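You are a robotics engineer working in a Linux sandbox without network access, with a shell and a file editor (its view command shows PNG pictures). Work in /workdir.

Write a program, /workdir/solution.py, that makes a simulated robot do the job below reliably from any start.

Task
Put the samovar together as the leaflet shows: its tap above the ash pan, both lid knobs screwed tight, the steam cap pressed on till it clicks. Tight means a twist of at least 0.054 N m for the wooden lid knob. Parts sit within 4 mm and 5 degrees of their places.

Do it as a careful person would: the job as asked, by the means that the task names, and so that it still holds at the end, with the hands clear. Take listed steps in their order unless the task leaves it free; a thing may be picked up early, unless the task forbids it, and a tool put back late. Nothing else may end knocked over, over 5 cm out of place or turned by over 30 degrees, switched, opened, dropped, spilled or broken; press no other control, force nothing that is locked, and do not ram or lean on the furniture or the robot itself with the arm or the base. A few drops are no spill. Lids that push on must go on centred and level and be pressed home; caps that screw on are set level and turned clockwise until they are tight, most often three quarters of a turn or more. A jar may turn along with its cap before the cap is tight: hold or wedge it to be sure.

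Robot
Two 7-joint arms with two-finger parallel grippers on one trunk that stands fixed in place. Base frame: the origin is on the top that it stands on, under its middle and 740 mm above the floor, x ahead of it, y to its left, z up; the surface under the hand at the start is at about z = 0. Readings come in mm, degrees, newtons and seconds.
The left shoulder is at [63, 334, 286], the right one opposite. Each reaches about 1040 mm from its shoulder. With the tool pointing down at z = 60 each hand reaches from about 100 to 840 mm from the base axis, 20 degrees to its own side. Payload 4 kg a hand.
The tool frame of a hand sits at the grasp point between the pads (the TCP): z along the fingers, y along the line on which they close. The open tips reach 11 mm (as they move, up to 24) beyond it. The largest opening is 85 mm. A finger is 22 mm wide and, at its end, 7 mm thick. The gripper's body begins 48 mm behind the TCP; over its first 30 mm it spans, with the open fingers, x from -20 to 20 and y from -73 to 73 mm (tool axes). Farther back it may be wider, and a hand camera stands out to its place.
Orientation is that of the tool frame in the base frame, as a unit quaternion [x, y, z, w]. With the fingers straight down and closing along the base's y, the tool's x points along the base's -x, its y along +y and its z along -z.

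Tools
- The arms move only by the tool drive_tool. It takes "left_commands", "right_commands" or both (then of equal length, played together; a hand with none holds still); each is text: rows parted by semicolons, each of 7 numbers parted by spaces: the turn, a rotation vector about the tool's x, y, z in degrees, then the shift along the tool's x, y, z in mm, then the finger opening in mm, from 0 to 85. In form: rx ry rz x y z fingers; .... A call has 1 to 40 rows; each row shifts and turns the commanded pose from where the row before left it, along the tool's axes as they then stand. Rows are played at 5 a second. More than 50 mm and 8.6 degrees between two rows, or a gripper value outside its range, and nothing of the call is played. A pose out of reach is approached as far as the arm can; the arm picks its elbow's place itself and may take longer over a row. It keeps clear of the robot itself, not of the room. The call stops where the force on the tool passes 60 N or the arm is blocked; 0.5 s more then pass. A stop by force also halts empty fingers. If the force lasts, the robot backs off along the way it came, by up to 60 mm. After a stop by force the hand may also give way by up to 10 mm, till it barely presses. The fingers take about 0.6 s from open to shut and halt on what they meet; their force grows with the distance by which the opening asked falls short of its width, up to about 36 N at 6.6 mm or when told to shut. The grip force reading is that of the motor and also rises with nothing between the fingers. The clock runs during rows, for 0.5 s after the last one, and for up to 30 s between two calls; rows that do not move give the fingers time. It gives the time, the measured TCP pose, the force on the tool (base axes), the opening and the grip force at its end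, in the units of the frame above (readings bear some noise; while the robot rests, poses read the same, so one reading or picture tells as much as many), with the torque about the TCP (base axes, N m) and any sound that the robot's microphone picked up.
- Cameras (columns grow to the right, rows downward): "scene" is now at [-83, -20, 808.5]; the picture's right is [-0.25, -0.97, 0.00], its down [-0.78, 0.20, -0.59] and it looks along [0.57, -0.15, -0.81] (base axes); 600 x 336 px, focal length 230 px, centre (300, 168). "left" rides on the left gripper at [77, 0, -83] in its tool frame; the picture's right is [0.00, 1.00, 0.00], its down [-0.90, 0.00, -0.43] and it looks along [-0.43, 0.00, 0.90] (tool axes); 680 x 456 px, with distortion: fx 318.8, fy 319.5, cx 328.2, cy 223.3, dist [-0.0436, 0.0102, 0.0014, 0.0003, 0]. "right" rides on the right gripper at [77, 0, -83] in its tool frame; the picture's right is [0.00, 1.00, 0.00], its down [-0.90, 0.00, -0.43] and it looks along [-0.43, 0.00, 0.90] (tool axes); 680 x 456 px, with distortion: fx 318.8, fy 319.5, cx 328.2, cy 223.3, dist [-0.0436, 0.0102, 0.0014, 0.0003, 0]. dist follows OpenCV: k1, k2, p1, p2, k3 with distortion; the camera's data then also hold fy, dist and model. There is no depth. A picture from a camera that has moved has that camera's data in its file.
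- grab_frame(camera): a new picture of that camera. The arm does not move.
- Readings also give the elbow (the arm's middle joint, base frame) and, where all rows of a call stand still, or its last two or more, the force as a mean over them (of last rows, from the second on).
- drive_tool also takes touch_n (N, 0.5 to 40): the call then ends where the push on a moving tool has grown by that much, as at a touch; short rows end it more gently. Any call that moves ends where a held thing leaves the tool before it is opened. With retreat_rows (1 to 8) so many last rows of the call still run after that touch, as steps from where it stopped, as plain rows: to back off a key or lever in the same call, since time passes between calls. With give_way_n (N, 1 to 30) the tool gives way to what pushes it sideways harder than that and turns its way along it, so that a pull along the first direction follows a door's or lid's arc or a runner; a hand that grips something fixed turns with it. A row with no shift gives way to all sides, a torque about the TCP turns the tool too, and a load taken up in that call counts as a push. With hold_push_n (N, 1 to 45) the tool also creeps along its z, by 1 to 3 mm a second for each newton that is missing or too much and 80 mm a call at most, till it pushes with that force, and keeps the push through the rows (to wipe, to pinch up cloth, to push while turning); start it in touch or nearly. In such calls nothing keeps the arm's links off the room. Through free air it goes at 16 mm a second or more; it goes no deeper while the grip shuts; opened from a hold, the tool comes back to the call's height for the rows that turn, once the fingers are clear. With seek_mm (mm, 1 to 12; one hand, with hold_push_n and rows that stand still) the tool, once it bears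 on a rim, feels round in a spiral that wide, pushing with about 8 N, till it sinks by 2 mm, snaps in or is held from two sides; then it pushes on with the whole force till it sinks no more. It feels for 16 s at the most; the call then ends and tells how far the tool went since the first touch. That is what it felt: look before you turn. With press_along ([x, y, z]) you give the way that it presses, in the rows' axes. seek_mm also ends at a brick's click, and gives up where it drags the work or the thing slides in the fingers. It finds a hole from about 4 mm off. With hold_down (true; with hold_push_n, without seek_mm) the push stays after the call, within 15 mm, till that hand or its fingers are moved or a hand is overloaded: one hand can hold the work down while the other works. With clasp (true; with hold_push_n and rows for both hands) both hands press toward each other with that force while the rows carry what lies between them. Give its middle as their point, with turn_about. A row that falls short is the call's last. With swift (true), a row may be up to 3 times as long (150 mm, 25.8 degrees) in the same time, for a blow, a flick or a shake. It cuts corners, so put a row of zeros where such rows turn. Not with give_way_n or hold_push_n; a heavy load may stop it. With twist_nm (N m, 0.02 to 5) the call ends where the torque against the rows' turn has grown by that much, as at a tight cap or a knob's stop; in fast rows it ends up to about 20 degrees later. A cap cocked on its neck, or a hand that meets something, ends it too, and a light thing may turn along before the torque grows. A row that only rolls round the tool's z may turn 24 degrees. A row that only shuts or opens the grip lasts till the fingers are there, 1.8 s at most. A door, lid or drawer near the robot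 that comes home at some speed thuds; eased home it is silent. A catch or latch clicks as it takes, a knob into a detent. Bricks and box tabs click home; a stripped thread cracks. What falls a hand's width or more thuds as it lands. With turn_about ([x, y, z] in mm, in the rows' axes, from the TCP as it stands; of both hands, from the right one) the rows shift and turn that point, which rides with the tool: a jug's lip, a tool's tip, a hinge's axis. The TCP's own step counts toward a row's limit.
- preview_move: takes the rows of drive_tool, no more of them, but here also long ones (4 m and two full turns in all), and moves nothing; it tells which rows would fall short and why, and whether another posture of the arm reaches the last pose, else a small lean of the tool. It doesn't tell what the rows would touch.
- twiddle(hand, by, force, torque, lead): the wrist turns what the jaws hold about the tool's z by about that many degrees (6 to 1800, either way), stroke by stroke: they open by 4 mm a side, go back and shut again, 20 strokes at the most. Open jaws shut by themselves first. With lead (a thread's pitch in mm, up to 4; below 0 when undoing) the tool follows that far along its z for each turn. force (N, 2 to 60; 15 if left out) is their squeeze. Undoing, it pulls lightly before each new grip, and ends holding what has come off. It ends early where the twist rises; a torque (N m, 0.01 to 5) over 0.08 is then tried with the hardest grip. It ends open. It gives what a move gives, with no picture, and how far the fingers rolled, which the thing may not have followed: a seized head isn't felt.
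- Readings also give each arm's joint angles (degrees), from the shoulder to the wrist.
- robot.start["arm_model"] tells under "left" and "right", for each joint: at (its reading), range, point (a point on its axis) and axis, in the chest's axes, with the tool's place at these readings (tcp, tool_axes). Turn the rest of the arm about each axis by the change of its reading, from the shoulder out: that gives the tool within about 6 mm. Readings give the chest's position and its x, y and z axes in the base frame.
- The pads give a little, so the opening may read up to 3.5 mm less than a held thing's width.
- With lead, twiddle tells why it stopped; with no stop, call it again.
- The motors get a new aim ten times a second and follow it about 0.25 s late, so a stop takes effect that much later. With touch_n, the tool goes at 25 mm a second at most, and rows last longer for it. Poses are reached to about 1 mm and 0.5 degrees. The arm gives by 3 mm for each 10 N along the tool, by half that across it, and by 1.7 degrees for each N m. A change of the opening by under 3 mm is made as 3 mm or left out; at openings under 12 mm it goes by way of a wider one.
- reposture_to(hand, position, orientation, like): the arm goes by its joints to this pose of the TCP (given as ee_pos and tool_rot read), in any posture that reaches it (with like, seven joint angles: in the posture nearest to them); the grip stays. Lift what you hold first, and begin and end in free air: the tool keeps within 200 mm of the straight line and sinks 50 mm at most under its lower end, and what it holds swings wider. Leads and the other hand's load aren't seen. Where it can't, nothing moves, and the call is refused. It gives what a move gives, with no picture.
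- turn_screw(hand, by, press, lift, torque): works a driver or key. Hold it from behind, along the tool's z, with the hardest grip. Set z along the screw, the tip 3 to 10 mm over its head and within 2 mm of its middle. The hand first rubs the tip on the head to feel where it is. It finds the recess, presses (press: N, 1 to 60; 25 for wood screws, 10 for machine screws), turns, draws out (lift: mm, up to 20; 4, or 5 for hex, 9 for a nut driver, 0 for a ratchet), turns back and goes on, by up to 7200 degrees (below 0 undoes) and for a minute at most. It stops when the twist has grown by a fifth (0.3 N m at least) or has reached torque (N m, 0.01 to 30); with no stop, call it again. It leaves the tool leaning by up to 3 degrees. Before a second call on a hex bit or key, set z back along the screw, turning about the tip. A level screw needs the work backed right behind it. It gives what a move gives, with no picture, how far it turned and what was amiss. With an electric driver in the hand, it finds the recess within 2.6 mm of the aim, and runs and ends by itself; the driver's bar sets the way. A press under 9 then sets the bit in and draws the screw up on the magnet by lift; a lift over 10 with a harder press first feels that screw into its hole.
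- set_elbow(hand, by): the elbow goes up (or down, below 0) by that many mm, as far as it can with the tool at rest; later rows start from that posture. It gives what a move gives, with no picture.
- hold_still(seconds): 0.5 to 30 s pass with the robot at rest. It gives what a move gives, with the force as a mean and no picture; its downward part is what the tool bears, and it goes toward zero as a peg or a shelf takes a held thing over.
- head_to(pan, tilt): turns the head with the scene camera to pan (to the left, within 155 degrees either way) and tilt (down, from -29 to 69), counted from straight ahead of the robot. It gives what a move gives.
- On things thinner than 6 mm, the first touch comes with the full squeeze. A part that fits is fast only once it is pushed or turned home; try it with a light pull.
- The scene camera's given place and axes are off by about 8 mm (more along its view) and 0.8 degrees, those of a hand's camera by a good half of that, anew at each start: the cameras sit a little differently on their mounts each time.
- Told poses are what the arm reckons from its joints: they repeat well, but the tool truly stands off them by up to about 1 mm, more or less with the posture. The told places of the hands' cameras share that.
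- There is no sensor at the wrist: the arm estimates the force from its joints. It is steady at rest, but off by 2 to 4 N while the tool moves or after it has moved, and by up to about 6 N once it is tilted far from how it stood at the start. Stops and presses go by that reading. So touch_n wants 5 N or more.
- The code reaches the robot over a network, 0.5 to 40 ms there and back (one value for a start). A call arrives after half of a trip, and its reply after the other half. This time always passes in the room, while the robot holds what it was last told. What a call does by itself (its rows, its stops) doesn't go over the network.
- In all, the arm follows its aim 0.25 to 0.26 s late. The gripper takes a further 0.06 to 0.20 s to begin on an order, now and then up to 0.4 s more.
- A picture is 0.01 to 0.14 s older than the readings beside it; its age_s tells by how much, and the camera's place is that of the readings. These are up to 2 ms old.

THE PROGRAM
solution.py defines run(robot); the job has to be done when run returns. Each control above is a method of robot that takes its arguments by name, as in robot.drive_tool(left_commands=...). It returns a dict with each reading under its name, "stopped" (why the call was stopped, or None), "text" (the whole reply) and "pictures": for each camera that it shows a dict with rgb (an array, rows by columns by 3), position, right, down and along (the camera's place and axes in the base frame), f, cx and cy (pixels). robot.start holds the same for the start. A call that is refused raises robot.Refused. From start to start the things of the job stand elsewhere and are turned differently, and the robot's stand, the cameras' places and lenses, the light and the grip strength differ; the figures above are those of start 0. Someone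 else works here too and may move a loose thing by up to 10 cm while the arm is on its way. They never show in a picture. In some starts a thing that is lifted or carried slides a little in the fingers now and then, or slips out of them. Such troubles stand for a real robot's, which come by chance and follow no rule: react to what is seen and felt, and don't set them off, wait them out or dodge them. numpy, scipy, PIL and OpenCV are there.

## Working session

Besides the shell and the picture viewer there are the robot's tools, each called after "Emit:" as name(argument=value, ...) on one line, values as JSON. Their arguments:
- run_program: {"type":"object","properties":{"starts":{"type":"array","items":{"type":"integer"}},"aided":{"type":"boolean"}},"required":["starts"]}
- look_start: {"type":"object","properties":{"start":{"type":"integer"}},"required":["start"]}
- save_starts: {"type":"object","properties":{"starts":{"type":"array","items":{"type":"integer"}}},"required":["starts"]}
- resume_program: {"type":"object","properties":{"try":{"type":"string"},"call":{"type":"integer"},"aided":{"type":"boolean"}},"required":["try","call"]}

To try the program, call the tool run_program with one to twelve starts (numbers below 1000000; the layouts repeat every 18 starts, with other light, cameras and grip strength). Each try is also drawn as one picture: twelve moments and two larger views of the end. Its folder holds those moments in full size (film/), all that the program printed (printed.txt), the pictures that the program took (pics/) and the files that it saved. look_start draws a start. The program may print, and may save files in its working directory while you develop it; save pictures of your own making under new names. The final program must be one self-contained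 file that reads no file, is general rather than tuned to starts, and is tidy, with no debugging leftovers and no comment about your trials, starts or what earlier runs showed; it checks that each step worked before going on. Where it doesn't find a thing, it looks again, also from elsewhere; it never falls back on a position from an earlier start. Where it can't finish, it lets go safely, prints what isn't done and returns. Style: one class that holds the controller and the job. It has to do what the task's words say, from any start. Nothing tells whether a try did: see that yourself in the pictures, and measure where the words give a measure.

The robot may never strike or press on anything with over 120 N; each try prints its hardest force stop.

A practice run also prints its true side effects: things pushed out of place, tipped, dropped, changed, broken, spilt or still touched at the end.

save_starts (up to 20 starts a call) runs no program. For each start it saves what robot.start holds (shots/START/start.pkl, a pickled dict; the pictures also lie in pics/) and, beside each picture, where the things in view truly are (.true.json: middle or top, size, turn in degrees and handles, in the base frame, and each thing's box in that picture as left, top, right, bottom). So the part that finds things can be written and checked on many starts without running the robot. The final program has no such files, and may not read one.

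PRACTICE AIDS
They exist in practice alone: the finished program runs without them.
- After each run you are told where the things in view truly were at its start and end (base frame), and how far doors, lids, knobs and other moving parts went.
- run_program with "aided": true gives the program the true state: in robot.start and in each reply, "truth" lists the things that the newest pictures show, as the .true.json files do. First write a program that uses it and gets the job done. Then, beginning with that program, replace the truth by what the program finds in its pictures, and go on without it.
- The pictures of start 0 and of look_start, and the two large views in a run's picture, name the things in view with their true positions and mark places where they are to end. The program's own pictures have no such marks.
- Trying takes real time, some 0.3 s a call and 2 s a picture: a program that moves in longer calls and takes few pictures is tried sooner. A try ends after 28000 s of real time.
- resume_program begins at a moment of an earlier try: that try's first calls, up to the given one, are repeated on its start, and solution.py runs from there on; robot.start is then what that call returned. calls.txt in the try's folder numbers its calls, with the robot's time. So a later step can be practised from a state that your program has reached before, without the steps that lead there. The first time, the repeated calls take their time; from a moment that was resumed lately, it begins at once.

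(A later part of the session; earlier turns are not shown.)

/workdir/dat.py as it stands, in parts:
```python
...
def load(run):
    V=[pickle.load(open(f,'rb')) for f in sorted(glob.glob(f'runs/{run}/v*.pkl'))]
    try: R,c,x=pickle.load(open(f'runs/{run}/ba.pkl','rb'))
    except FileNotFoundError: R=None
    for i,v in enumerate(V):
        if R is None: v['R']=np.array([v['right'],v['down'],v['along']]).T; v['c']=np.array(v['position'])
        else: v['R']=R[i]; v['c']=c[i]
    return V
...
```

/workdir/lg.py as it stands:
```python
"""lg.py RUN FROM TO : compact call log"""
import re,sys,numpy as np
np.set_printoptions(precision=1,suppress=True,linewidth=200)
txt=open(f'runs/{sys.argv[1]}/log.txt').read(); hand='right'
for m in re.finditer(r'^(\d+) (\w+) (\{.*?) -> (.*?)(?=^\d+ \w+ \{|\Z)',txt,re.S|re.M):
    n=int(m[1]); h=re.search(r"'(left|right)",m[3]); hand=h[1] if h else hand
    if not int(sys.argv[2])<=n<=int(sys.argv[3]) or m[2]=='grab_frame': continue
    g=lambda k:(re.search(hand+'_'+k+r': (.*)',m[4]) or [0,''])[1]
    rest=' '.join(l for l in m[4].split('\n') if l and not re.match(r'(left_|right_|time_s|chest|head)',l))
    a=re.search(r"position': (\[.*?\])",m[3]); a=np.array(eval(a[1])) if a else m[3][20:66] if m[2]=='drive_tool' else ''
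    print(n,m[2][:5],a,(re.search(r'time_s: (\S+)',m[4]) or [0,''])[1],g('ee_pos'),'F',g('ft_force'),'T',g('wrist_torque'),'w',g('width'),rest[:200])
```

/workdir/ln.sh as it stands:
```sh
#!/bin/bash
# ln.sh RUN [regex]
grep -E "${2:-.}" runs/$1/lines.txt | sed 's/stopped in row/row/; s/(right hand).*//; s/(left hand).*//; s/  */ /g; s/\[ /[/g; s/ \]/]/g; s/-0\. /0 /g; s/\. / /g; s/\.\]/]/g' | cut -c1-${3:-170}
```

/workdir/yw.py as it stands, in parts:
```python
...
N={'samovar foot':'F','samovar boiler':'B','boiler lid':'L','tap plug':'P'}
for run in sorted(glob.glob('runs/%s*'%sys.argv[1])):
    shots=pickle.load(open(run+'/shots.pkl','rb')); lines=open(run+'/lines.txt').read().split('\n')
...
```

```bash
cd /workdir; cat v2.py; ls runs/018_start138 runs/018_start138/film | head -40; python - <<'EOF'
import pickle
for st,ns in (('133',(107,110,114)),('138',(117,120,124)),('142',(107,110,114)),('139',(107,110,114))):
    sh=pickle.load(open(f'runs/018_start{st}/shots.pkl','rb'))
    for s in sh:
        if s['n'] in ns:
            print(st,s['n'],[(t['name'][-6:],t['centre'],t['yaw'],t['tilt']) for t in s['truth'] if t['name'] in('samovar foot','samovar boiler')])
EOF
python v2.py 018_start138 120 124; cp pics/a.png pics/b.png; python v2.py 018_start142 110 114
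```

```text
"""v2.py RUN n n n ... : the plain pictures, upright"""
from off import *
import sys
V=load_run(sys.argv[1],[int(a) for a in sys.argv[2:]]); ims=[]
for n,v in V.items():
    im=cv2.resize(v.rgb[::-1,::-1,::-1].copy(),None,fx=.68,fy=.68,interpolation=cv2.INTER_AREA); cv2.putText(im,str(n),(2,12),0,.45,(0,0,255)); ims.append(im)
show(ims)
runs/018_start138:
calls.txt
film
film.png
lines.txt
log.txt
pics
printed.txt
shots.pkl
solution.py
state044.pkl
state070.pkl
state102.pkl
state187.pkl

runs/018_start138/film:
00_0s.png
01_29s.png
02_47s.png
03_102s.png
04_131s.png
05_155s.png
06_196s.png
07_235s.png
08_295s.png
09_368s.png
10_439s.png
11_523s.png
133 107 [('r foot', [471.0, -209.0, 42.0], 88.0, 0), ('boiler', [500.0, -209.0, 152.0], 89.0, 1)]
133 110 [('r foot', [471.0, -209.0, 42.0], 88.0, 0), ('boiler', [499.0, -210.0, 135.0], 89.0, 0)]
133 114 [('r foot', [478.0, -192.0, 42.0], 65.0, 0), ('boiler', [503.0, -201.0, 135.0], 69.0, 0)]
138 117 [('r foot', [493.0, -167.0, 42.0], 80.0, 0), ('boiler', [520.0, -171.0, 151.0], 81.0, 0)]
138 120 [('r foot', [493.0, -167.0, 42.0], 80.0, 0), ('boiler', [520.0, -171.0, 135.0], 81.0, 0)]
138 124 [('r foot', [485.0, -180.0, 42.0], 87.0, 0), ('boiler', [510.0, -190.0, 135.0], 66.0, 0)]
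142 107 [('r foot', [513.0, -176.0, 42.0], 109.0, 0), ('boiler', [538.0, -166.0, 152.0], 111.0, 1)]
142 110 [('r foot', [513.0, -176.0, 42.0], 109.0, 0), ('boiler', [538.0, -166.0, 135.0], 111.0, 0)]
142 114 [('r foot', [511.0, -197.0, 42.0], 115.0, 0), ('boiler', [537.0, -188.0, 135.0], 109.0, 0)]
139 107 [('r foot', [474.0, -192.0, 42.0], 101.0, 0), ('boiler', [501.0, -185.0, 152.0], 103.0, 0)]
139 110 [('r foot', [474.0, -192.0, 42.0], 101.0, 0), ('boiler', [501.0, -185.0, 135.0], 103.0, 0)]
139 114 [('r foot', [474.0, -192.0, 42.0], 101.0, 0), ('boiler', [501.0, -185.0, 135.0], 103.0, 0)]
```

View /workdir/pics/b.png

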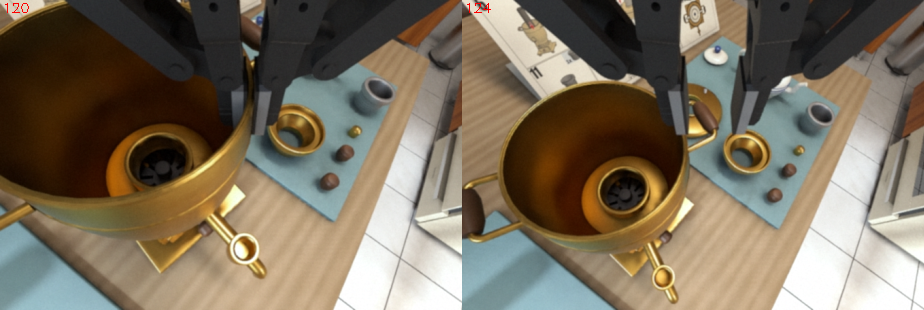

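View /workdir/runs/018_start138/film/06_196s.png

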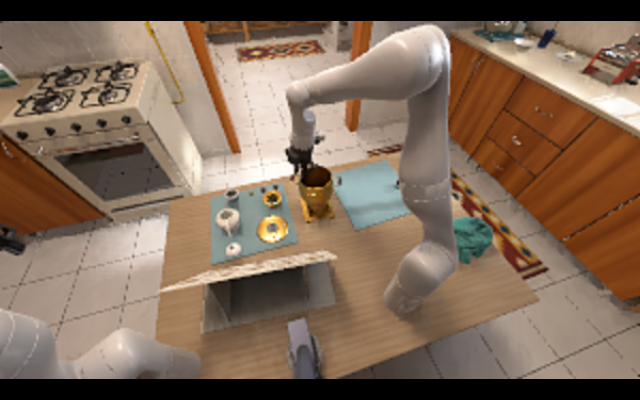

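```bash
cd /workdir; echo == 141; ./ln.sh 018_start141 . 150 | awk '$1>=110' | cut -c1-150; echo == 149; ./ln.sh 018_start149 . 170
```

```text
== 141
110 load boiler 0.56/0.61/436 w4.1 [0 -0.1 0] [0 0.1 -0.2] err [-0.4 -0.3 0.3] 0.3 t0 stop lag [-0.1 -0.5 -0.1]
110 in boiler pecks 1 [0.6 0.1 -0] F [-1.3, -0.9, -3.3]
114 confirm boiler 0.62/651 [1 0.4 -0.1] y-0.1 t0.2 err [1 0 0.2] 0.2 t0
114 PLAN tap plug t184 right gc 0.0 turn 0 spin 0 cost 9.4
119 take tap plug 0.68/80 [-0.1 0.2 -0] y-1.5 t0.0 err [0.3 -0.3 -0] 0.1 t0
123 grip w27.5 F 31.1 0.61 [0.3 0.1 -0.1] err [1.1 0 0] -0.1 t0
127 load tap plug 0.60/0.61/84 w27.5 [0 0 -0] [0.2 -0.6 -0] err [0.4 -0.5 0.5] 0.3 t0 lag [-0.1 0 0.3]
129 load tap plug 0.59/0.61/85 w27.5 [0.1 0.1 -0.5] [0 -0.2 -0.1] err [0.8 -0.2 0.2] 0.3 t0 lag [0.4 -0.1 -0.4]
129 bring boiler 0.57/684 [0.5 -0.1 -0] y0.3 t0.0 err [1.4 -0.1 0.3] 0.5 t0
131 lag [0.1 -0.1 -0.3]
132 load tap plug 0.53/0.61/84 w27.5 [0 0.1 -0.2] [0 -0.2 -0] err [0.6 0.2 -0.4] 0.3 t0 lag [0.1 -0.1 -0.3]
135 load tap plug 0.51/0.61/65 w27.5 [-0.1 0.1 -1.7] [0.3 0.6 -0.1] ADOPT err [1.6 -0.3 1.2] -0.6 t4 stop lag [-0.6 0.5 0]
137 load tap plug 0.47/0.61/88 w27.5 [0.1 0.1 -0.2] [0.5 1 -0.1] err [0.3 -0.3 1.4] -0.6 t4 lag [0 0 0]
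140 load tap plug 0.51/0.61/78 w27.5 [0.1 0.1 -0.2] [0.4 0.5 -0.1] err [0.9 -0.8 1.3] -0.5 t4 stop lag [-4.8 -0.3 -0]
142 load tap plug 0.48/0.61/91 w27.5 [0.1 0 -0.2] [0.4 0.3 -0] err [1.4 -1 1.5] -0.5 t4 lag [0 0 0]
145 load tap plug 0.49/0.61/78 w27.5 [0 -0.1 -0.2] [0.2 0.2 -0.1] err [0.7 -0.5 1.1] -0.5 t4 stop lag [0.3 -0.5 0]
147 load tap plug 0.48/0.61/87 w27.5 [0 -0.1 -0.4] [0.4 0.4 -0.1] err [1.6 -0.7 1] -0.5 t4 lag [0.4 -0.3 0.3]
150 load tap plug 0.51/0.61/77 w27.5 [0 0 -0.3] [0.1 0.3 -0.1] err [1.3 -0.3 1.3] -0.5 t4 stop lag [-0.4 -0.7 0]
152 load tap plug 0.48/0.61/86 w27.5 [0 0 -0.2] [0.2 0.4 -0.1] err [1.2 -0.4 1.5] -0.5 t4 lag [-0.3 -0.6 0.8]
155 load tap plug 0.48/0.61/78 w27.5 [0 0 -0.1] [0.1 0.7 -0.1] err [1.3 -0.1 1.5] -0.5 t4 stop lag [-0.2 -0.8 0]
157 load tap plug 0.49/0.61/86 w27.5 [0 -0.1 -0.1] [0.1 0.3 -0.1] err [1.3 -0.1 1.2] -0.5 t4 lag [0.8 -0.8 0.1]
160 load tap plug 0.45/0.61/82 w27.5 [0 0.1 -0.5] [0.1 -0.2 -0.1] err [1.6 -1.1 1.2] -0.6 t4 stop lag [-1.3 -0.8 0]
162 load tap plug 0.48/0.61/89 w27.5 [0 0 -0.3] [0 0.1 -0.1] err [1 -0.3 1.1] -0.5 t4 lag [0.3 -0.5 2.2]
165 load tap plug 0.49/0.61/81 w27.5 [0 0 -0.2] [0.3 0.3 -0.2] err [0.9 -0.4 1.2] -0.5 t4 stop lag [-1 -1 0]
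167 load tap plug 0.47/0.61/86 w27.5 [0 -0.1 -0.3] [0.1 0.2 -0.1] err [0.7 -0.7 1.7] -0.5 t4 lag [0.2 -0.7 1.6]
170 load tap plug 0.49/0.61/77 w27.5 [0.1 0.1 -0] [0.2 0.5 -0.1] err [1.6 -0.9 1.3] -0.2 t4 stop lag [-1.7 -0.7 -0]
171 SETBACK tap plug it does not go in
175 load tap plug 0.47/0.61/88 w27.5 [0 0 -0.3] [0.5 0.1 -0.1] err [1.3 -1 1.3] -0.0 t4 lag [0.1 0 0.2]
180 down tap plug tilt 0 cerr [-4.6 2.9 -7] t16/0
180 PLAN tap plug t257 right gc 0.0 turn 0 spin 0 cost 15.8
183 take tap plug 0.27/82 [2.9 -3.2 0] y-6.6 t0.2 cerr [-1.8 -0.3 -7] t16/0
183 SETBACK tap plug it is not where it was
193 search 4 t275 missing ['tap plug'] []
202 search 8 t288 missing ['tap plug'] []
211 search 12 t303 missing ['tap plug'] []
220 search 16 t319 missing ['tap plug'] []
229 search 16 t338 missing [] [('tap plug', [493.0, -577.0, 8.0])]
238 examine tap plug was 0 now 0 0.33/165 tilt 4 floor 7.4 cerr [5.5 -1 -7.3] t16/4
238 PLAN tap plug t365 right gc 0.0 turn 0 spin 0 cost 13.7
243 take tap plug 0.33/83 [-5.9 -2.9 -0] y-10.3 t3.8 cerr [-0.3 -4.2 -7.3] t16/4
243 SETBACK tap plug it stands a little differently than was thought
245 PLAN tap plug t378 right gc 2.5 turn 0 spin 0 cost 15.9
248 take tap plug 0.31/88 [-1.6 1.2 -0] y0.4 t3.8 cerr [-2 -3 -7.3] t16/4
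253 SETBACK tap plug the grip is not as it should be
257 end t393 wall {'drive_tool': 1052, 'reposture_to': 316, 'grab_frame': 139} cpu 75 MB 351
== 149
43 search 16 t69 missing ['boiler'] []
43 search 16 t69 missing ['grate', 'boiler', 'tap plug', 'flue pipe', 'teapot lid'] []
52 search 20 t113 missing [] []
52 search 20 t113 missing ['grate', 'teapot lid'] []
64 search 24 t165 missing [] []
64 search 24 t165 missing ['grate'] []
73 search 28 t208 missing [] []
73 search 28 t208 missing ['grate'] []
85 search 32 t258 missing [] []
85 search 32 t258 missing ['grate'] []
98 search 36 t310 missing [] []
98 search 36 t310 missing ['grate'] []
98 mounts {'right': [0.8, 1.4, 3.6, 0.3, -0.2, -0.4], 'left': [1.6, 0.7, -5.3, -0.5, -0.1, -0.4]} leaflet 1316
102 find_front foot 0.54/567 [-0.4 0.4 -0] y-0.3 t0.0 err [0 0.8 -0] -0.1 t0
102 front [378 84.8 -0] 55.9 err [0 0.8 -0] -0.1 t0
102 PLAN ash pan t346 left gc 2.5 turn 0 spin 0 cost 14.0
105 take ash pan 0.70/138 [-0.2 0.3 0] y-0.3 t0.0 err [0.3 0.4 0] -0.7 t0
109 grip w16.0 F 24.5 0.53 [0.1 0.2 -0.1] err [0.2 0.1 0] 0.2 t0
113 load ash pan 0.24/0.53/50 w16.4 [0 0 0.1] [0 0.1 0] err [6.1 11.2 3.1] -18.1 t2 lag [0.4 2.6 -1.1]
115 load ash pan 0.04/0.53/48 w16.8 [0 0 -0.5] [0 -0.3 -0] err [11.4 22.7 -0.1] -38.6 t1 lag [0.8 1.8 0.1]
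115 bring foot 0.09/159 [4.2 -2 -0] y-0.2 t0.0 err [-52.8 3.9 -0] -20.4 t0
115 SETBACK ash pan the samovar has been moved
119 load ash pan 0.14/0.53/55 w16.4 [0.1 0 -8.1] [0 10.9 0] cerr [16.3 18.8 0.9] t7/0 lag [0.2 0.1 -0.5]
125 down ash pan tilt 0 err [16.2 19.1 2] -36.8 t5
135 search 4 t390 missing [] [('foot', [435.0, 80.0, 0.0])]
139 find_front foot 0.51/570 [-0.3 -0.3 -0] y-0.5 t0.0 err [-0.1 1 -0] -0.7 t0
139 front [434.9 80 -0] 75.3 err [-0.1 1 -0] -0.7 t0
139 PLAN ash pan t398 left gc 2.5 turn 0 spin 0 cost 17.0
142 take ash pan 0.11/171 [4.9 -12.1 0] y-0.8 t0.2 err [21.1 7 2] -37.5 t5
142 SETBACK ash pan it is not where it was
153 search 4 t424 missing [] [('ash pan', [324.0, -139.0, 8.0])]
161 examine ash pan was 0 now 0 0.53/399 tilt 4 floor 9.1 err [-1 0.2 4.9] 0.0 t5
161 PLAN ash pan t442 right gc 2.5 turn 0 spin 0 cost 14.6
165 take ash pan 0.60/151 [0.4 -0.3 -0.2] y0.1 t4.0 err [-0.6 -0.1 4.6] 0.1 t5
169 grip w16.0 F 25.0 0.38 [1 -0.5 -0.2] err [0.2 0.1 4.4] -0.4 t5
173 load ash pan 0.50/0.38/65 w16.0 [0 0.1 -0.2] [-0.3 0.2 -0.2] err [1.2 0 0.8] 0.1 t0 lag [0.3 -0.3 0.2]
175 load ash pan 0.51/0.38/66 w16.0 [0.1 0.1 -0.1] [-0.3 0 -0.1] err [1.3 -0.1 1.1] 0.1 t0 lag [-0.1 -0.5 -0.1]
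175 bring foot 0.63/140 [-1 -1.6 -0.1] y0.4 t0.0 err [-1.1 -0.6 -0.1] -0.3 t0
176 lag [-0.1 0.5 -0]
177 load ash pan 0.47/0.38/66 w16.0 [0 0.1 0] [-0.2 0.1 -0.1] err [1.4 -0.1 1] -0.4 t0 lag [-0.1 0.5 -0]
180 load ash pan 0.34/0.38/52 w16.0 [-0.2 0 3.7] [0.1 -9.7 -0.2] ADOPT cerr [1.4 -1.1 2.8] t0/9 stop lag [0 0.6 -1.3]
182 load ash pan 0.35/0.38/58 w16.0 [-0.1 0.1 -0.3] [0 1.6 -0.2] cerr [2.1 -1 3.8] t1/9 lag [-1.5 0.1 -2.3]
185 load ash pan 0.34/0.38/49 w16.0 [-0.2 0.1 0.9] [0.1 -8.5 -0.3] ADOPT cerr [1.6 -1.2 3.4] t2/8 stop lag [-0.2 0.2 1.7]
187 load ash pan 0.37/0.38/48 w16.0 [-0.1 0.1 -0.6] [0 1.3 -0.3] cerr [1.6 -0.9 3.1] t1/8 lag [-1.2 0.3 1]
190 load ash pan 0.35/0.38/48 w16.0 [0.1 0.1 -3] [0.1 1.7 -0.3] ADOPT err [0.7 -0.5 1.6] -0.1 t2 stop lag [-0.3 -0.6 0.5]
190 in ash pan pecks 3 [1.1 0.9 1.6] F [0.3, -0.7, -2.3]
194 confirm ash pan 0.48/62 [0.1 1.5 0.2] y-0.6 t0.6 err [-1.3 0.2 0.2] -0.7 t0
203 search 4 t516 missing ['grate'] []
212 search 8 t530 missing ['grate'] []
221 search 12 t544 missing ['grate'] []
230 search 16 t560 missing ['grate'] []
243 search 16 t585 missing ['grate'] []
252 search 16 t600 missing ['grate'] []
264 search 16 t622 missing ['grate'] []
277 search 16 t645 missing ['grate'] []
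286 search 16 t660 missing ['grate'] []
288 end t668 wall {'drive_tool': 1256, 'reposture_to': 786, 'grab_frame': 183} cpu 266 MB 370
```

```bash
cd /workdir; python lg.py 018_start149 108 116; python v2.py 018_start149 105 109 113 115; python - <<'EOF'
import pickle
sh=pickle.load(open('runs/018_start149/shots.pkl','rb'))
for s in sh:
    if s['n'] in (102,105,109,113,115): print(s['n'],s['tool'][:3,3].round(),[(t['name'][-6:],t['centre'],t['yaw'],t['tilt']) for t in s['truth'] if t['name'] in('samovar foot','ash pan','fire grate')])
sh=pickle.load(open('runs/018_start141/shots.pkl','rb'))
for s in sh:
    if 128<s['n']<171: print(s['n'],s['tool'][:3,3].round(1),[(t['name'][-6:],t['centre'],t['yaw'],t['tilt']) for t in s['truth'] if t['name'] in('samovar boiler','tap plug')])
EOF
```

```text
108 drive .000 0.000 0.000 0.000 0.000 0.000 0.000'} 354.5 [372.6, -151.5, 37.6] F [0.1, -0.5, 3.5] T [-0.03, -0.26, -0.24] w 16.0 left joints allow a turn about the tool's z of: [210.0, -190.0]
110 drive 0.000 0.000 0.000 -1.178 -0.000 -6.679 0.000;- 356.6 [372.6, -151.3, 79.1] F [1.0, -0.7, 0.3] T [0.07, 0.04, -0.18] w 16.0 left joints allow a turn about the tool's z of: [210.0, -190.0]
111 repos [443.  -64.5  79.6] 358.0 [442.5, -67.0, 80.9] F [-1.0, -6.8, 0.4] T [0.05, -0.25, -0.03] w 16.4 
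112 drive .000 0.000 0.000 0.000 0.000 0.000 0.000'} 358.7 [442.5, -66.9, 80.9] F [-1.7, -6.8, 1.5] T [0.12, -0.18, 0.04] w 16.4 left joints allow a turn about the tool's z of: [220.0, -190.0]
114 drive 0.000 0.000 -0.000 0.008 -17.490 0.047 0.000;- 360.5 [491.1, 6.8, 79.6] F [-0.1, -6.3, 1.4] T [0.24, -0.24, 0.23] w 16.8 left joints allow a turn about the tool's z of: [210.0, -200.0]
116 drive 0.000 0.000 -0.000 -1.180 -0.019 -6.678 0.000; 362.7 [491.9, 8.6, 121.0] F [-0.2, -0.7, -1.2] T [0.02, -0.07, -0.11] w 16.4 left joints allow a turn about the tool's z of: [210.0, -200.0]
102 [422.  55. 177.] [('r foot', [378.0, 84.0, 42.0], 56.0, 0), (' grate', [268.0, -197.0, 22.0], 46.0, 0), ('sh pan', [341.0, -121.0, 21.0], 46.0, 0)]
105 [ 373. -152.   79.] [('r foot', [423.0, -2.0, 42.0], 67.0, 0), (' grate', [268.0, -197.0, 22.0], 46.0, 0), ('sh pan', [341.0, -121.0, 21.0], 46.0, 0)]
109 [ 373. -152.   38.] [('r foot', [423.0, -2.0, 42.0], 67.0, 0), (' grate', [268.0, -197.0, 22.0], 46.0, 0), ('sh pan', [341.0, -121.0, 21.0], 45.0, 0)]
113 [442. -67.  81.] [('r foot', [425.0, 14.0, 42.0], 68.0, 0), (' grate', [268.0, -197.0, 22.0], 46.0, 0), ('sh pan', [400.0, -54.0, 63.0], 74.0, 2)]
115 [491.   7.  80.] [('r foot', [435.0, 79.0, 42.0], 76.0, 0), (' grate', [268.0, -197.0, 22.0], 46.0, 0), ('sh pan', [443.0, 8.0, 64.0], 95.0, 1)]
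129 [ 599.8 -212.8  273.6] [('boiler', [532.0, -216.0, 135.0], 92.0, 0), ('p plug', [599.0, -213.0, 246.0], 92.0, 0)]
132 [ 600.6 -212.4  182. ] [('boiler', [532.0, -216.0, 135.0], 92.0, 0), ('p plug', [600.0, -213.0, 155.0], 92.0, 0)]
135 [ 601.2 -213.1  160.9] [('boiler', [532.0, -215.0, 135.0], 93.0, 0), ('p plug', [600.0, -213.0, 135.0], 93.0, 4)]
137 [ 596.5 -213.   175.1] [('boiler', [527.0, -219.0, 142.0], 96.0, 7), ('p plug', [596.0, -213.0, 149.0], 93.0, 4)]
140 [ 605.3 -213.5  163. ] [('boiler', [537.0, -217.0, 135.0], 94.0, 0), ('p plug', [605.0, -213.0, 137.0], 93.0, 4)]
142 [ 605.8 -213.7  180.2] [('boiler', [537.0, -217.0, 135.0], 94.0, 0), ('p plug', [605.0, -213.0, 154.0], 93.0, 4)]
145 [ 602.6 -212.1  174.8] [('boiler', [537.0, -217.0, 135.0], 94.0, 0), ('p plug', [602.0, -212.0, 149.0], 93.0, 4)]
147 [ 602.4 -212.3  179.7] [('boiler', [537.0, -217.0, 135.0], 94.0, 0), ('p plug', [601.0, -212.0, 154.0], 93.0, 4)]
150 [ 602.2 -211.9  175. ] [('boiler', [537.0, -217.0, 135.0], 94.0, 0), ('p plug', [601.0, -212.0, 149.0], 93.0, 4)]
152 [ 602.1 -212.   179.2] [('boiler', [537.0, -217.0, 135.0], 94.0, 0), ('p plug', [601.0, -212.0, 153.0], 93.0, 4)]
155 [ 601.2 -210.7  175.2] [('boiler', [537.0, -217.0, 135.0], 94.0, 0), ('p plug', [600.0, -211.0, 149.0], 93.0, 4)]
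157 [ 600.2 -210.7  179.9] [('boiler', [537.0, -217.0, 135.0], 94.0, 0), ('p plug', [599.0, -211.0, 154.0], 93.0, 4)]
160 [ 601.3 -209.8  174.9] [('boiler', [537.0, -217.0, 135.0], 94.0, 0), ('p plug', [600.0, -209.0, 149.0], 93.0, 4)]
162 [ 599.9 -209.9  177.8] [('boiler', [537.0, -217.0, 135.0], 94.0, 0), ('p plug', [599.0, -210.0, 152.0], 93.0, 4)]
165 [ 600.8 -211.1  174.9] [('boiler', [537.0, -217.0, 135.0], 94.0, 0), ('p plug', [600.0, -211.0, 149.0], 93.0, 4)]
167 [ 599.6 -211.4  178.4] [('boiler', [537.0, -217.0, 135.0], 94.0, 0), ('p plug', [599.0, -211.0, 152.0], 93.0, 4)]
170 [ 601.3 -212.4  175. ] [('boiler', [537.0, -217.0, 135.0], 94.0, 0), ('p plug', [600.0, -212.0, 149.0], 92.0, 4)]
```

View /workdir/pics/a.png

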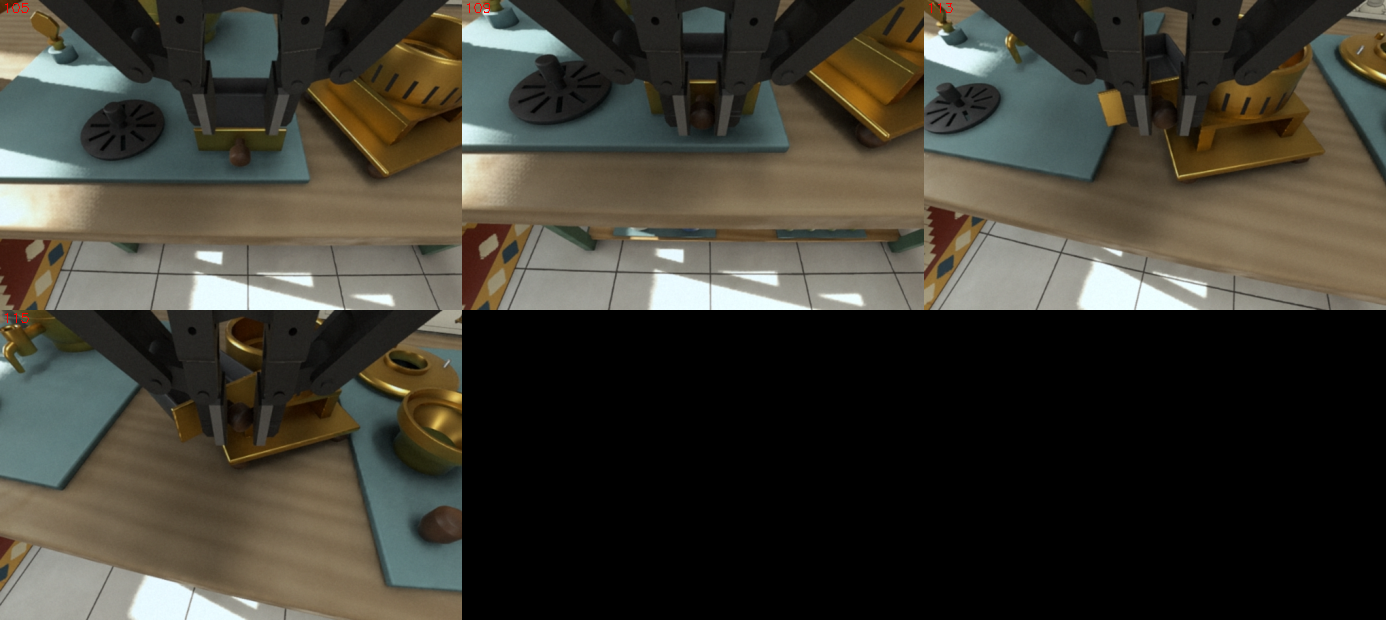

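```bash
cd /workdir; cat > mv.py <<'EOF'
"""jumps of things that were not held: python mv.py RUNPREFIX"""
import sys,glob,pickle,numpy as np
for run in sorted(glob.glob('runs/%s*'%sys.argv[1])):
    shots=pickle.load(open(run+'/shots.pkl','rb')); last={}; out=[]; touched={}
    for s in shots:
        if s['held']: touched[s['held'].split()[-1]]=s['n']
        for t in s['truth']:
            k=t['name']
            if 'knob' in k or 'shirt' in k: continue
            if k in last:
                n,u=last[k]; d=np.subtract(t['centre'],u['centre']); dy=(t['yaw']-u['yaw']+180)%360-180
                if (np.linalg.norm(d)>4 or abs(dy)>8) and touched.get(k.split()[-1],-9)<n: out.append('%d-%d %s %s y%.0f'%(n,s['n'],k,d.round().astype(int).tolist(),dy))
            last[k]=(s['n'],t)
    print(run[5:],' | '.join(out[:7]))
EOF
python mv.py 018; python mv.py 017 | cut -c1-200; python mv.py 016 | cut -c1-200; for s in 132 133 134 135 136 137 138 139 140 141 142; do echo $s $(grep -E " in " runs/018_start$s/lines.txt | sed -E 's/^[0-9]+ +in (.*) pecks ([0-9]+).*/\1:\2/' | grep -v ':1$' | tr '\n' ' '); done
```

```text
018_start132 243-282 steam cap [2, 4, 0] y-6 | 443-482 tap plug [-2, -4, 0] y-1 | 443-482 steam cap [-1, 4, 0] y-5 | 498-502 flue pipe [10, 1, 3] y0 | 498-502 boiler lid [54, 6, 56] y0 | 498-502 steam cap [54, 6, 57] y1 | 502-504 flue pipe [-10, -1, -3] y0
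018_start133 110-114 samovar foot [7, 17, 0] y-23 | 110-114 fire grate [6, 18, 0] y-4 | 110-114 ash pan [6, 8, 0] y-23 | 137-143 samovar boiler [-151, -127, -74] y-79 | 137-147 samovar leaflet [-28, 16, 0] y-8
018_start134 186-189 flue pipe [-1, 1, 0] y10 | 186-189 tap plug [0, 1, 0] y-30 | 302-341 boiler lid [-3, -3, 0] y-7 | 302-341 tap plug [-1, -7, 0] y-4 | 302-341 steam cap [-3, 3, 0] y-7
018_start135 242-281 steam cap [2, 4, 0] y-4
018_start136 190-194 steam cap [1, 1, 0] y-10 | 294-333 tap plug [-2, -4, 0] y-1
018_start137 201-205 steam cap [0, 0, 0] y-9 | 258-297 steam cap [2, 5, 0] y-4 | 332-371 tap plug [-3, -5, 0] y-3
018_start138 120-124 samovar foot [-8, -13, 0] y7 | 120-124 fire grate [-9, -13, 0] y12 | 120-124 ash pan [-6, -12, 0] y7
018_start139 266-305 tap plug [1, -4, 0] y-2 | 324-363 tap plug [-1, -6, 0] y-4 | 324-363 steam cap [-3, 4, 0] y-8
018_start140 237-278 steam cap [1, 4, 0] y-3 | 298-337 tap plug [-3, -4, 0] y-2
018_start141 135-137 samovar boiler [-5, -4, 7] y3 | 137-140 samovar foot [6, -1, 0] y2 | 137-140 fire grate [6, -1, 0] y2 | 137-140 samovar boiler [10, 2, -7] y-2 | 137-140 ash pan [6, 0, 0] y2
018_start142 110-114 samovar foot [-2, -21, 0] y6 | 110-114 fire grate [-1, -21, 0] y6 | 110-114 ash pan [-2, -18, 0] y7 | 314-355 steam cap [-1, 5, 0] y-4 | 380-419 steam cap [-3, 3, 0] y-5
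018_start149 102-105 samovar foot [45, -86, 0] y11 | 109-113 samovar foot [2, 16, 0] y1 | 113-115 samovar foot [10, 65, 0] y8
017_start109 
017_start120 67-70 flue pipe [388, -16, 0] y149 | 125-129 teapot crown [117, 136, -4] y132 | 129-133 teapot crown [-20, -31, 0] y-92 | 133-137 teapot crown [-40, -19, 0] y6
017_start121 76-79 tap plug [54, -22, -19] y1 | 114-118 steam cap [-5, -154, -8] y154
017_start122 110-114 steam cap [0, 0, 0] y-9 | 162-165 samovar boiler [-48, 117, 2] y-40 | 149-176 tap plug [-37, 21, -19] y-38
017_start123 
017_start124 110-114 steam cap [-1, 0, 0] y11 | 114-117 steam cap [17, 11, -2] y20
017_start125 75-78 flue pipe [72, 61, 0] y-179 | 177-180 flue pipe [8, 9, 0] y0
017_start126 
017_start127 143-148 samovar boiler [-58, -45, 0] y30 | 143-148 teapot crown [-7, -4, 0] y-1 | 133-171 flue pipe [-6, -94, -55] y105
017_start128 148-151 tea strainer [-17, 66, 0] y-167 | 151-155 tea strainer [17, -62, 0] y142 | 170-173 porcelain teapot [-5, -2, 0] y-2
017_start129 77-80 samovar boiler [-39, 43, 0] y-40 | 170-176 samovar boiler [-17, -13, -3] y40 | 170-176 flue pipe [-5, 2, -54] y11 | 188-194 samovar boiler [18, -10, -3] y8 | 188-194 flue pipe [23, 
017_start130 84-116 tap plug [-15, -12, -19] y93
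016_start120 
016_start121 71-73 samovar foot [4, -1, 0] y-1 | 73-76 samovar foot [-4, 1, 0] y1
016_start122 185-189 steam cap [0, 0, 0] y11 | 341-382 tap plug [-3, -4, 0] y-2
016_start123 
016_start124 55-62 ash pan [36, 122, -8] y24
016_start125 355-396 tap plug [-4, -4, 0] y-2
016_start126 293-334 tap plug [-4, -5, 0] y-3 | 358-401 steam cap [0, 4, -1] y-3
016_start127 
016_start128 76-83 fire grate [-28, 57, 0] y9 | 96-102 fire grate [17, 179, -8] y4 | 212-219 boiler lid [6, -45, 0] y4 | 274-277 teapot crown [-14, 98, 0] y1
016_start129 247-290 tap plug [1, -4, 0] y-1
016_start130 77-84 fire grate [-4, 34, 0] y8
016_start131 75-83 ash pan [7, -7, 0] y1 | 89-93 ash pan [-82, 37, 0] y2
132 215 EVENT drive_tool ['heard: snap'] stopped in row 13 (right hand): the force on the tool changed by as mu [] left knob:2 right knob:3
133
134 ash pan:2 220 EVENT drive_tool ['heard: snap'] stopped in row 18 (right hand): the force on the tool changed by as mu []
135
136 212 EVENT drive_tool ['heard: snap'] stopped in row 11 (right hand): the force on the tool changed by as mu []
137 ash pan:3 225 EVENT drive_tool ['heard: snap'] stopped in row 19 (right hand): the force on the tool changed by as mu [] left knob:3 right knob:4
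138 grate:3
139 213 EVENT drive_tool ['heard: snap'] stopped in row 15 (right hand): the force on the tool changed by as mu [] left knob:7
140 214 EVENT drive_tool ['heard: snap'] stopped in row 19 (right hand): the force on the tool changed by as mu []
141
142 tap plug:2 291 EVENT drive_tool ['heard: snap'] stopped in row 18 (right hand): the force on the tool changed by as mu [] right knob:2
```

```bash
cd /workdir; ./ln.sh 018_start132 . 140 | awk '$1>=282 && $1<=490' | grep -v "^[0-9]* load.*[0-9] lag" | cut -c1-140
```

```text
282 confirm left knob 0.72/32 [-3.1 0.2 -0] y0.2 t0.2 err [0.2 0.2 -0.3] t0
282 PLAN right knob t549 right gc 0.0 turn 60 spin 0 cost 11.3
286 take right knob 0.75/37 [-0.6 0.5 -0] y0.3 t0.0 err [0 0.4 -0] t0
290 grip w19.5 F 30.0 0.58 [0.7 0.1 -0.1] err [-0.4 0 -0] t0
296 bring lid 0.57/486 [2 1 -0.5] y0.1 t0.0 err [0.3 0.2 -0.2] 5.9 t0
298 lag [0.2 -0.1 0.2]
302 load right knob 0.69/0.58/22 w19.5 [0 0 -0.1] [-0.1 -1.2 0] err [0.4 -0.5 0.2] t0 stop lag [0 -0.1 -0]
307 load right knob 0.77/0.58/22 w19.5 [0 0 -0.1] [0 -1.1 0] err [-0.6 -0.9 0.2] t0 stop lag [0 0.3 0]
312 load right knob 0.68/0.58/22 w19.5 [0 0 0.2] [0.1 -0.7 0] err [0 -0.7 0.1] t0 stop lag [-0.3 0 0]
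317 load right knob 0.73/0.58/22 w19.5 [0 0 0.2] [0 -0.8 0] err [-0.1 -0.4 0.3] t0 stop lag [-0.3 -0.2 0]
322 load right knob 0.73/0.58/23 w19.5 [0 0 -0.1] [0 -0.9 0] err [0.5 0 0.1] t0 stop lag [-0.8 -0.6 0]
327 load right knob 0.65/0.58/23 w19.5 [0 0.1 0.1] [-0.1 -1 0] err [0.4 -0.1 0.1] t1 stop lag [0.1 -0.2 -0]
332 load right knob 0.68/0.58/24 w19.5 [0 0.1 0] [-0.1 -1.2 0] err [0.1 -0.1 0.1] t0 stop lag [-0.6 0.1 0]
337 load right knob 0.62/0.58/23 w19.5 [0 0.1 -0.2] [0 -0.7 0] err [0.4 -0.6 0.2] t0 stop lag [-0.5 0.2 0]
338 SETBACK right knob it does not go in
348 down right knob tilt 0 err [0 -0.4 -0] t0
348 PLAN right knob t618 right gc 0.0 turn 30 spin 0 cost 11.4
351 take right knob 0.72/38 [-0.3 0.7 -0] y0.0 t0.0 err [-0.3 0.3 -0.1] t0
355 grip w20.7 F 30.0 0.58 [-0.2 0.2 -0.1] err [-0.3 -0.1 -0.1] t0
361 bring lid 0.59/485 [-0.5 -0.5 -0.5] y0.0 t0.0 err [-0.3 -0.3 -0.2] 7.0 t0
363 lag [0.2 0.1 -0.2]
367 load right knob 0.75/0.58/25 w20.7 [0 0.1 0.2] [-0.1 -0.8 0] err [0.2 -0.3 -0.2] t0 stop lag [-0.4 -0.6 0]
372 load right knob 0.73/0.58/24 w20.7 [0 0.1 0.2] [-0.1 -1 0] err [0.4 0.1 0.2] t0 stop lag [-0.3 0 0]
377 load right knob 0.74/0.58/25 w20.7 [0.1 0 0.4] [-0.1 -0.4 0] err [0 -0.8 0] t0 stop lag [-0.1 -0.1 -0]
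382 load right knob 0.74/0.58/24 w20.7 [0.1 0 0.4] [0.1 -0.3 0] err [0.2 -0.2 0.1] t0 stop lag [-0.2 -0.7 -0]
387 load right knob 0.76/0.58/25 w20.7 [0 0 -0.1] [0.1 -0.7 0] err [0.4 -0.7 0] t0 stop lag [-0.2 -0.1 0]
392 load right knob 0.71/0.58/25 w20.7 [0 0 -0] [0.1 -0.7 0] err [-0.1 -0.1 0] t0 stop lag [-0.1 -0.2 0]
397 load right knob 0.75/0.58/25 w20.7 [0 0.1 0.1] [0 -0.9 0] err [-0.4 -0.7 0.1] t0 stop lag [-0.5 -0.3 0]
402 load right knob 0.73/0.58/23 w20.7 [0 0.1 0.2] [0 -0.9 0] err [0.2 -0.4 0] t0 stop lag [-0.4 -0.2 0]
403 SETBACK right knob it does not go in
413 down right knob tilt 0 err [-0.4 -0.4 -0.1] t0
413 PLAN right knob t685 right gc 0.0 turn 60 spin 0 cost 11.6
417 take right knob 0.63/37 [0 0.1 -0] y-0.0 t0.0 err [-0.4 -0.2 -0.1] t0
421 grip w19.5 F 29.1 0.40 [0.1 0.4 0.1] err [-0.3 -0.5 -0.1] t0
427 bring lid 0.58/495 [0.3 0 -0.4] y-0.3 t0.0 err [0.1 -0.3 -0.1] 6.7 t0
429 lag [0.4 0.2 0.4]
433 load right knob 0.65/0.40/23 w19.5 [0 0 0.1] [0 -0.9 0] err [-0.3 -0.6 -0.2] t0 stop lag [-0.2 -0.1 0]
438 load right knob 0.69/0.40/24 w19.5 [0 0 0.5] [0.1 -0.8 0] err [-0.1 0.3 -0.1] t0 stop lag [-0.3 -0.1 0]
443 load right knob 0.54/0.40/20 w19.5 [0.1 0 0.4] [0.1 0.2 0] err [0.2 0.1 0.2] t0 stop lag [-0.5 0.1 0]
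443 in right knob pecks 3 [3 0.1 -0.8] F [0.2, 1.0, 0.5]
476 EVENT twiddle [] the twist at the wrist rose to the torque asked for ['rolled: 63.0']
478 EVENT twiddle [] the twist at the wrist rose to the torque asked for ['rolled: 2.0']
479 screwed 17 strokes
482 confirm right knob 0.15/30 [-1.4 1.1 -0] y0.0 t0.0 err [-8.3 1.1 -0.3] t0
490 inspect right knob 0.74/96 [-0.7 0.5 -0.5] y-0.5 t1.5 err [0 0.5 0.7] t0
490 SETBACK right knob it does not sit right
490 PLAN right knob t927 right gc 0.0 turn 180 spin 180 cost 12.3
```

```bash
cd /workdir; python lg.py 018_start134 185 192 | cut -c1-150;  ./ln.sh 018_start134 . 140 | awk '$1>=184 && $1<=193'; python - <<'EOF'
import pickle
sh=pickle.load(open('runs/018_start134/shots.pkl','rb'))
for s in sh:
    if 160<s['n']<205: print(s['n'],s['tool'][:3,3].round(1),[(t['name'][-4:],t['centre'],t['yaw'],t['tilt']) for t in s['truth'] if t['name'] in('samovar boiler','tap plug','flue pipe')])
EOF
python v2.py 018_start134 186 189 193
```

```text
185 drive -0.000 0.000 -0.000 -0.006 -0.052 4.040 0.000; 285.2 [501.5, -193.3, 272.9] F [1.7, 1.1, -0.8] T [-0.23, 0.26, 0.25] w 50.0 right joints all
187 drive -0.000 0.000 -0.000 -0.148 -0.290 2.499 0.000; 286.2 [500.6, -193.2, 270.6] F [0.9, 0.7, -1.6] T [-0.17, 0.19, 0.04] w 50.0 right joints all
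188 drive 0.000 -0.000 -0.000 0.003 -0.004 1.471 0.000;0 293.4 [503.0, -194.9, 224.9] F [2.2, -1.0, 6.8] T [0.84, 1.73, -0.12] w 50.0 right joints all
190 drive 0.000 0.000 0.000 0.000 0.000 0.000 57.600'} 295.0 [501.3, -192.7, 224.3] F [-1.4, 1.2, -0.7] T [-0.19, -0.14, -0.03] w 57.2 right joints al
191 drive 0.000 0.000 -0.000 -0.000 0.000 -7.500 57.600; 296.5 [500.6, -193.0, 254.4] F [0.7, 1.7, -0.3] T [-0.32, 0.27, -0.11] w 57.2 right joints al
192 drive 0.000 0.000 -0.000 -0.022 0.036 -12.223 57.600 297.9 [501.0, -193.4, 291.3] F [-0.3, 1.2, -0.1] T [-0.12, 0.06, 0.05] w 57.2 right joints al
184 load lid 0.63/0.68/402 w50.0 [-0.1 0.2 -0.4] [-0.2 -0.1 0] err [-0.2 0.1 0.2] -0.8 t0 lag [0.3 0.2 0.4]
184 bring boiler 0.59/590 [-0.2 0.1 -0.1] y0.0 t0.0 err [0 0.6 0.3] -0.2 t0
185 lag [-0.3 0 0.2]
186 load lid 0.63/0.68/405 w50.0 [-0.1 0.3 -0.4] [-0.2 -0.1 0] err [0.2 0.3 -0.8] -0.8 t0 lag [-0.3 0 0.2]
189 load lid 0.29/0.68/190 w50.0 [-0.2 0.2 0.7] [-0.3 -0.1 -0.1] err [2.1 -2.6 -1.8] -1.2 t0 stop lag [-2.6 2 -0]
189 in lid pecks 1 [2.2 -2 -0.2] F [2.2, -1.0, 6.8]
193 confirm lid 0.57/287 [0.1 0.3 -0.8] y1.2 t0.5 err [0 -0.4 -0.4] 0.0 t0
193 PLAN steam cap t298 right gc 0.0 turn 240 spin 90 cost 15.1
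163 [ 501.4 -192.3  239. ] [('iler', [529.0, -188.0, 135.0], 101.0, 0), ('pipe', [502.0, -193.0, 167.0], 134.0, 0), ('plug', [595.0, -175.0, 128.0], 100.0, 0)]
167 [ 501.1 -192.5  291.8] [('iler', [529.0, -188.0, 135.0], 101.0, 0), ('pipe', [502.0, -193.0, 167.0], 134.0, 0), ('plug', [595.0, -175.0, 128.0], 100.0, 0)]
172 [434.9  16.1  97.1] [('iler', [529.0, -188.0, 135.0], 101.0, 0), ('plug', [595.0, -175.0, 128.0], 100.0, 0)]
176 [434.8  14.9  42.6] [('iler', [529.0, -188.0, 135.0], 101.0, 0), ('plug', [595.0, -175.0, 128.0], 100.0, 0)]
182 [ 398.6 -128.   293.6] [('iler', [529.0, -188.0, 135.0], 101.0, 0), ('pipe', [502.0, -193.0, 167.0], 134.0, 0), ('plug', [595.0, -175.0, 128.0], 100.0, 0)]
184 [ 501.1 -193.5  292.9] [('iler', [529.0, -188.0, 135.0], 101.0, 0), ('pipe', [502.0, -193.0, 167.0], 134.0, 0), ('plug', [595.0, -175.0, 128.0], 100.0, 0)]
186 [ 501.5 -193.3  272.9] [('iler', [529.0, -188.0, 135.0], 101.0, 0), ('pipe', [502.0, -193.0, 167.0], 134.0, 0), ('plug', [595.0, -175.0, 128.0], 100.0, 0)]
189 [ 503.  -194.9  224.9] [('iler', [528.0, -187.0, 135.0], 101.0, 0), ('pipe', [501.0, -192.0, 167.0], 144.0, 0), ('plug', [595.0, -174.0, 128.0], 70.0, 1)]
193 [ 501.  -193.4  291.3] [('iler', [528.0, -186.0, 135.0], 102.0, 0), ('pipe', [501.0, -191.0, 167.0], 147.0, 0), ('plug', [594.0, -172.0, 128.0], 69.0, 0)]
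196 [641.3  75.2  70.1] [('iler', [528.0, -186.0, 135.0], 102.0, 0), ('plug', [594.0, -172.0, 128.0], 69.0, 0)]
200 [640.2  74.   35.7] [('iler', [528.0, -186.0, 135.0], 102.0, 0), ('plug', [594.0, -172.0, 128.0], 69.0, 0)]
204 [ 448.5 -143.1  286.4] [('iler', [528.0, -186.0, 135.0], 102.0, 0), ('pipe', [501.0, -191.0, 167.0], 147.0, 0), ('plug', [594.0, -172.0, 128.0], 69.0, 0)]
```

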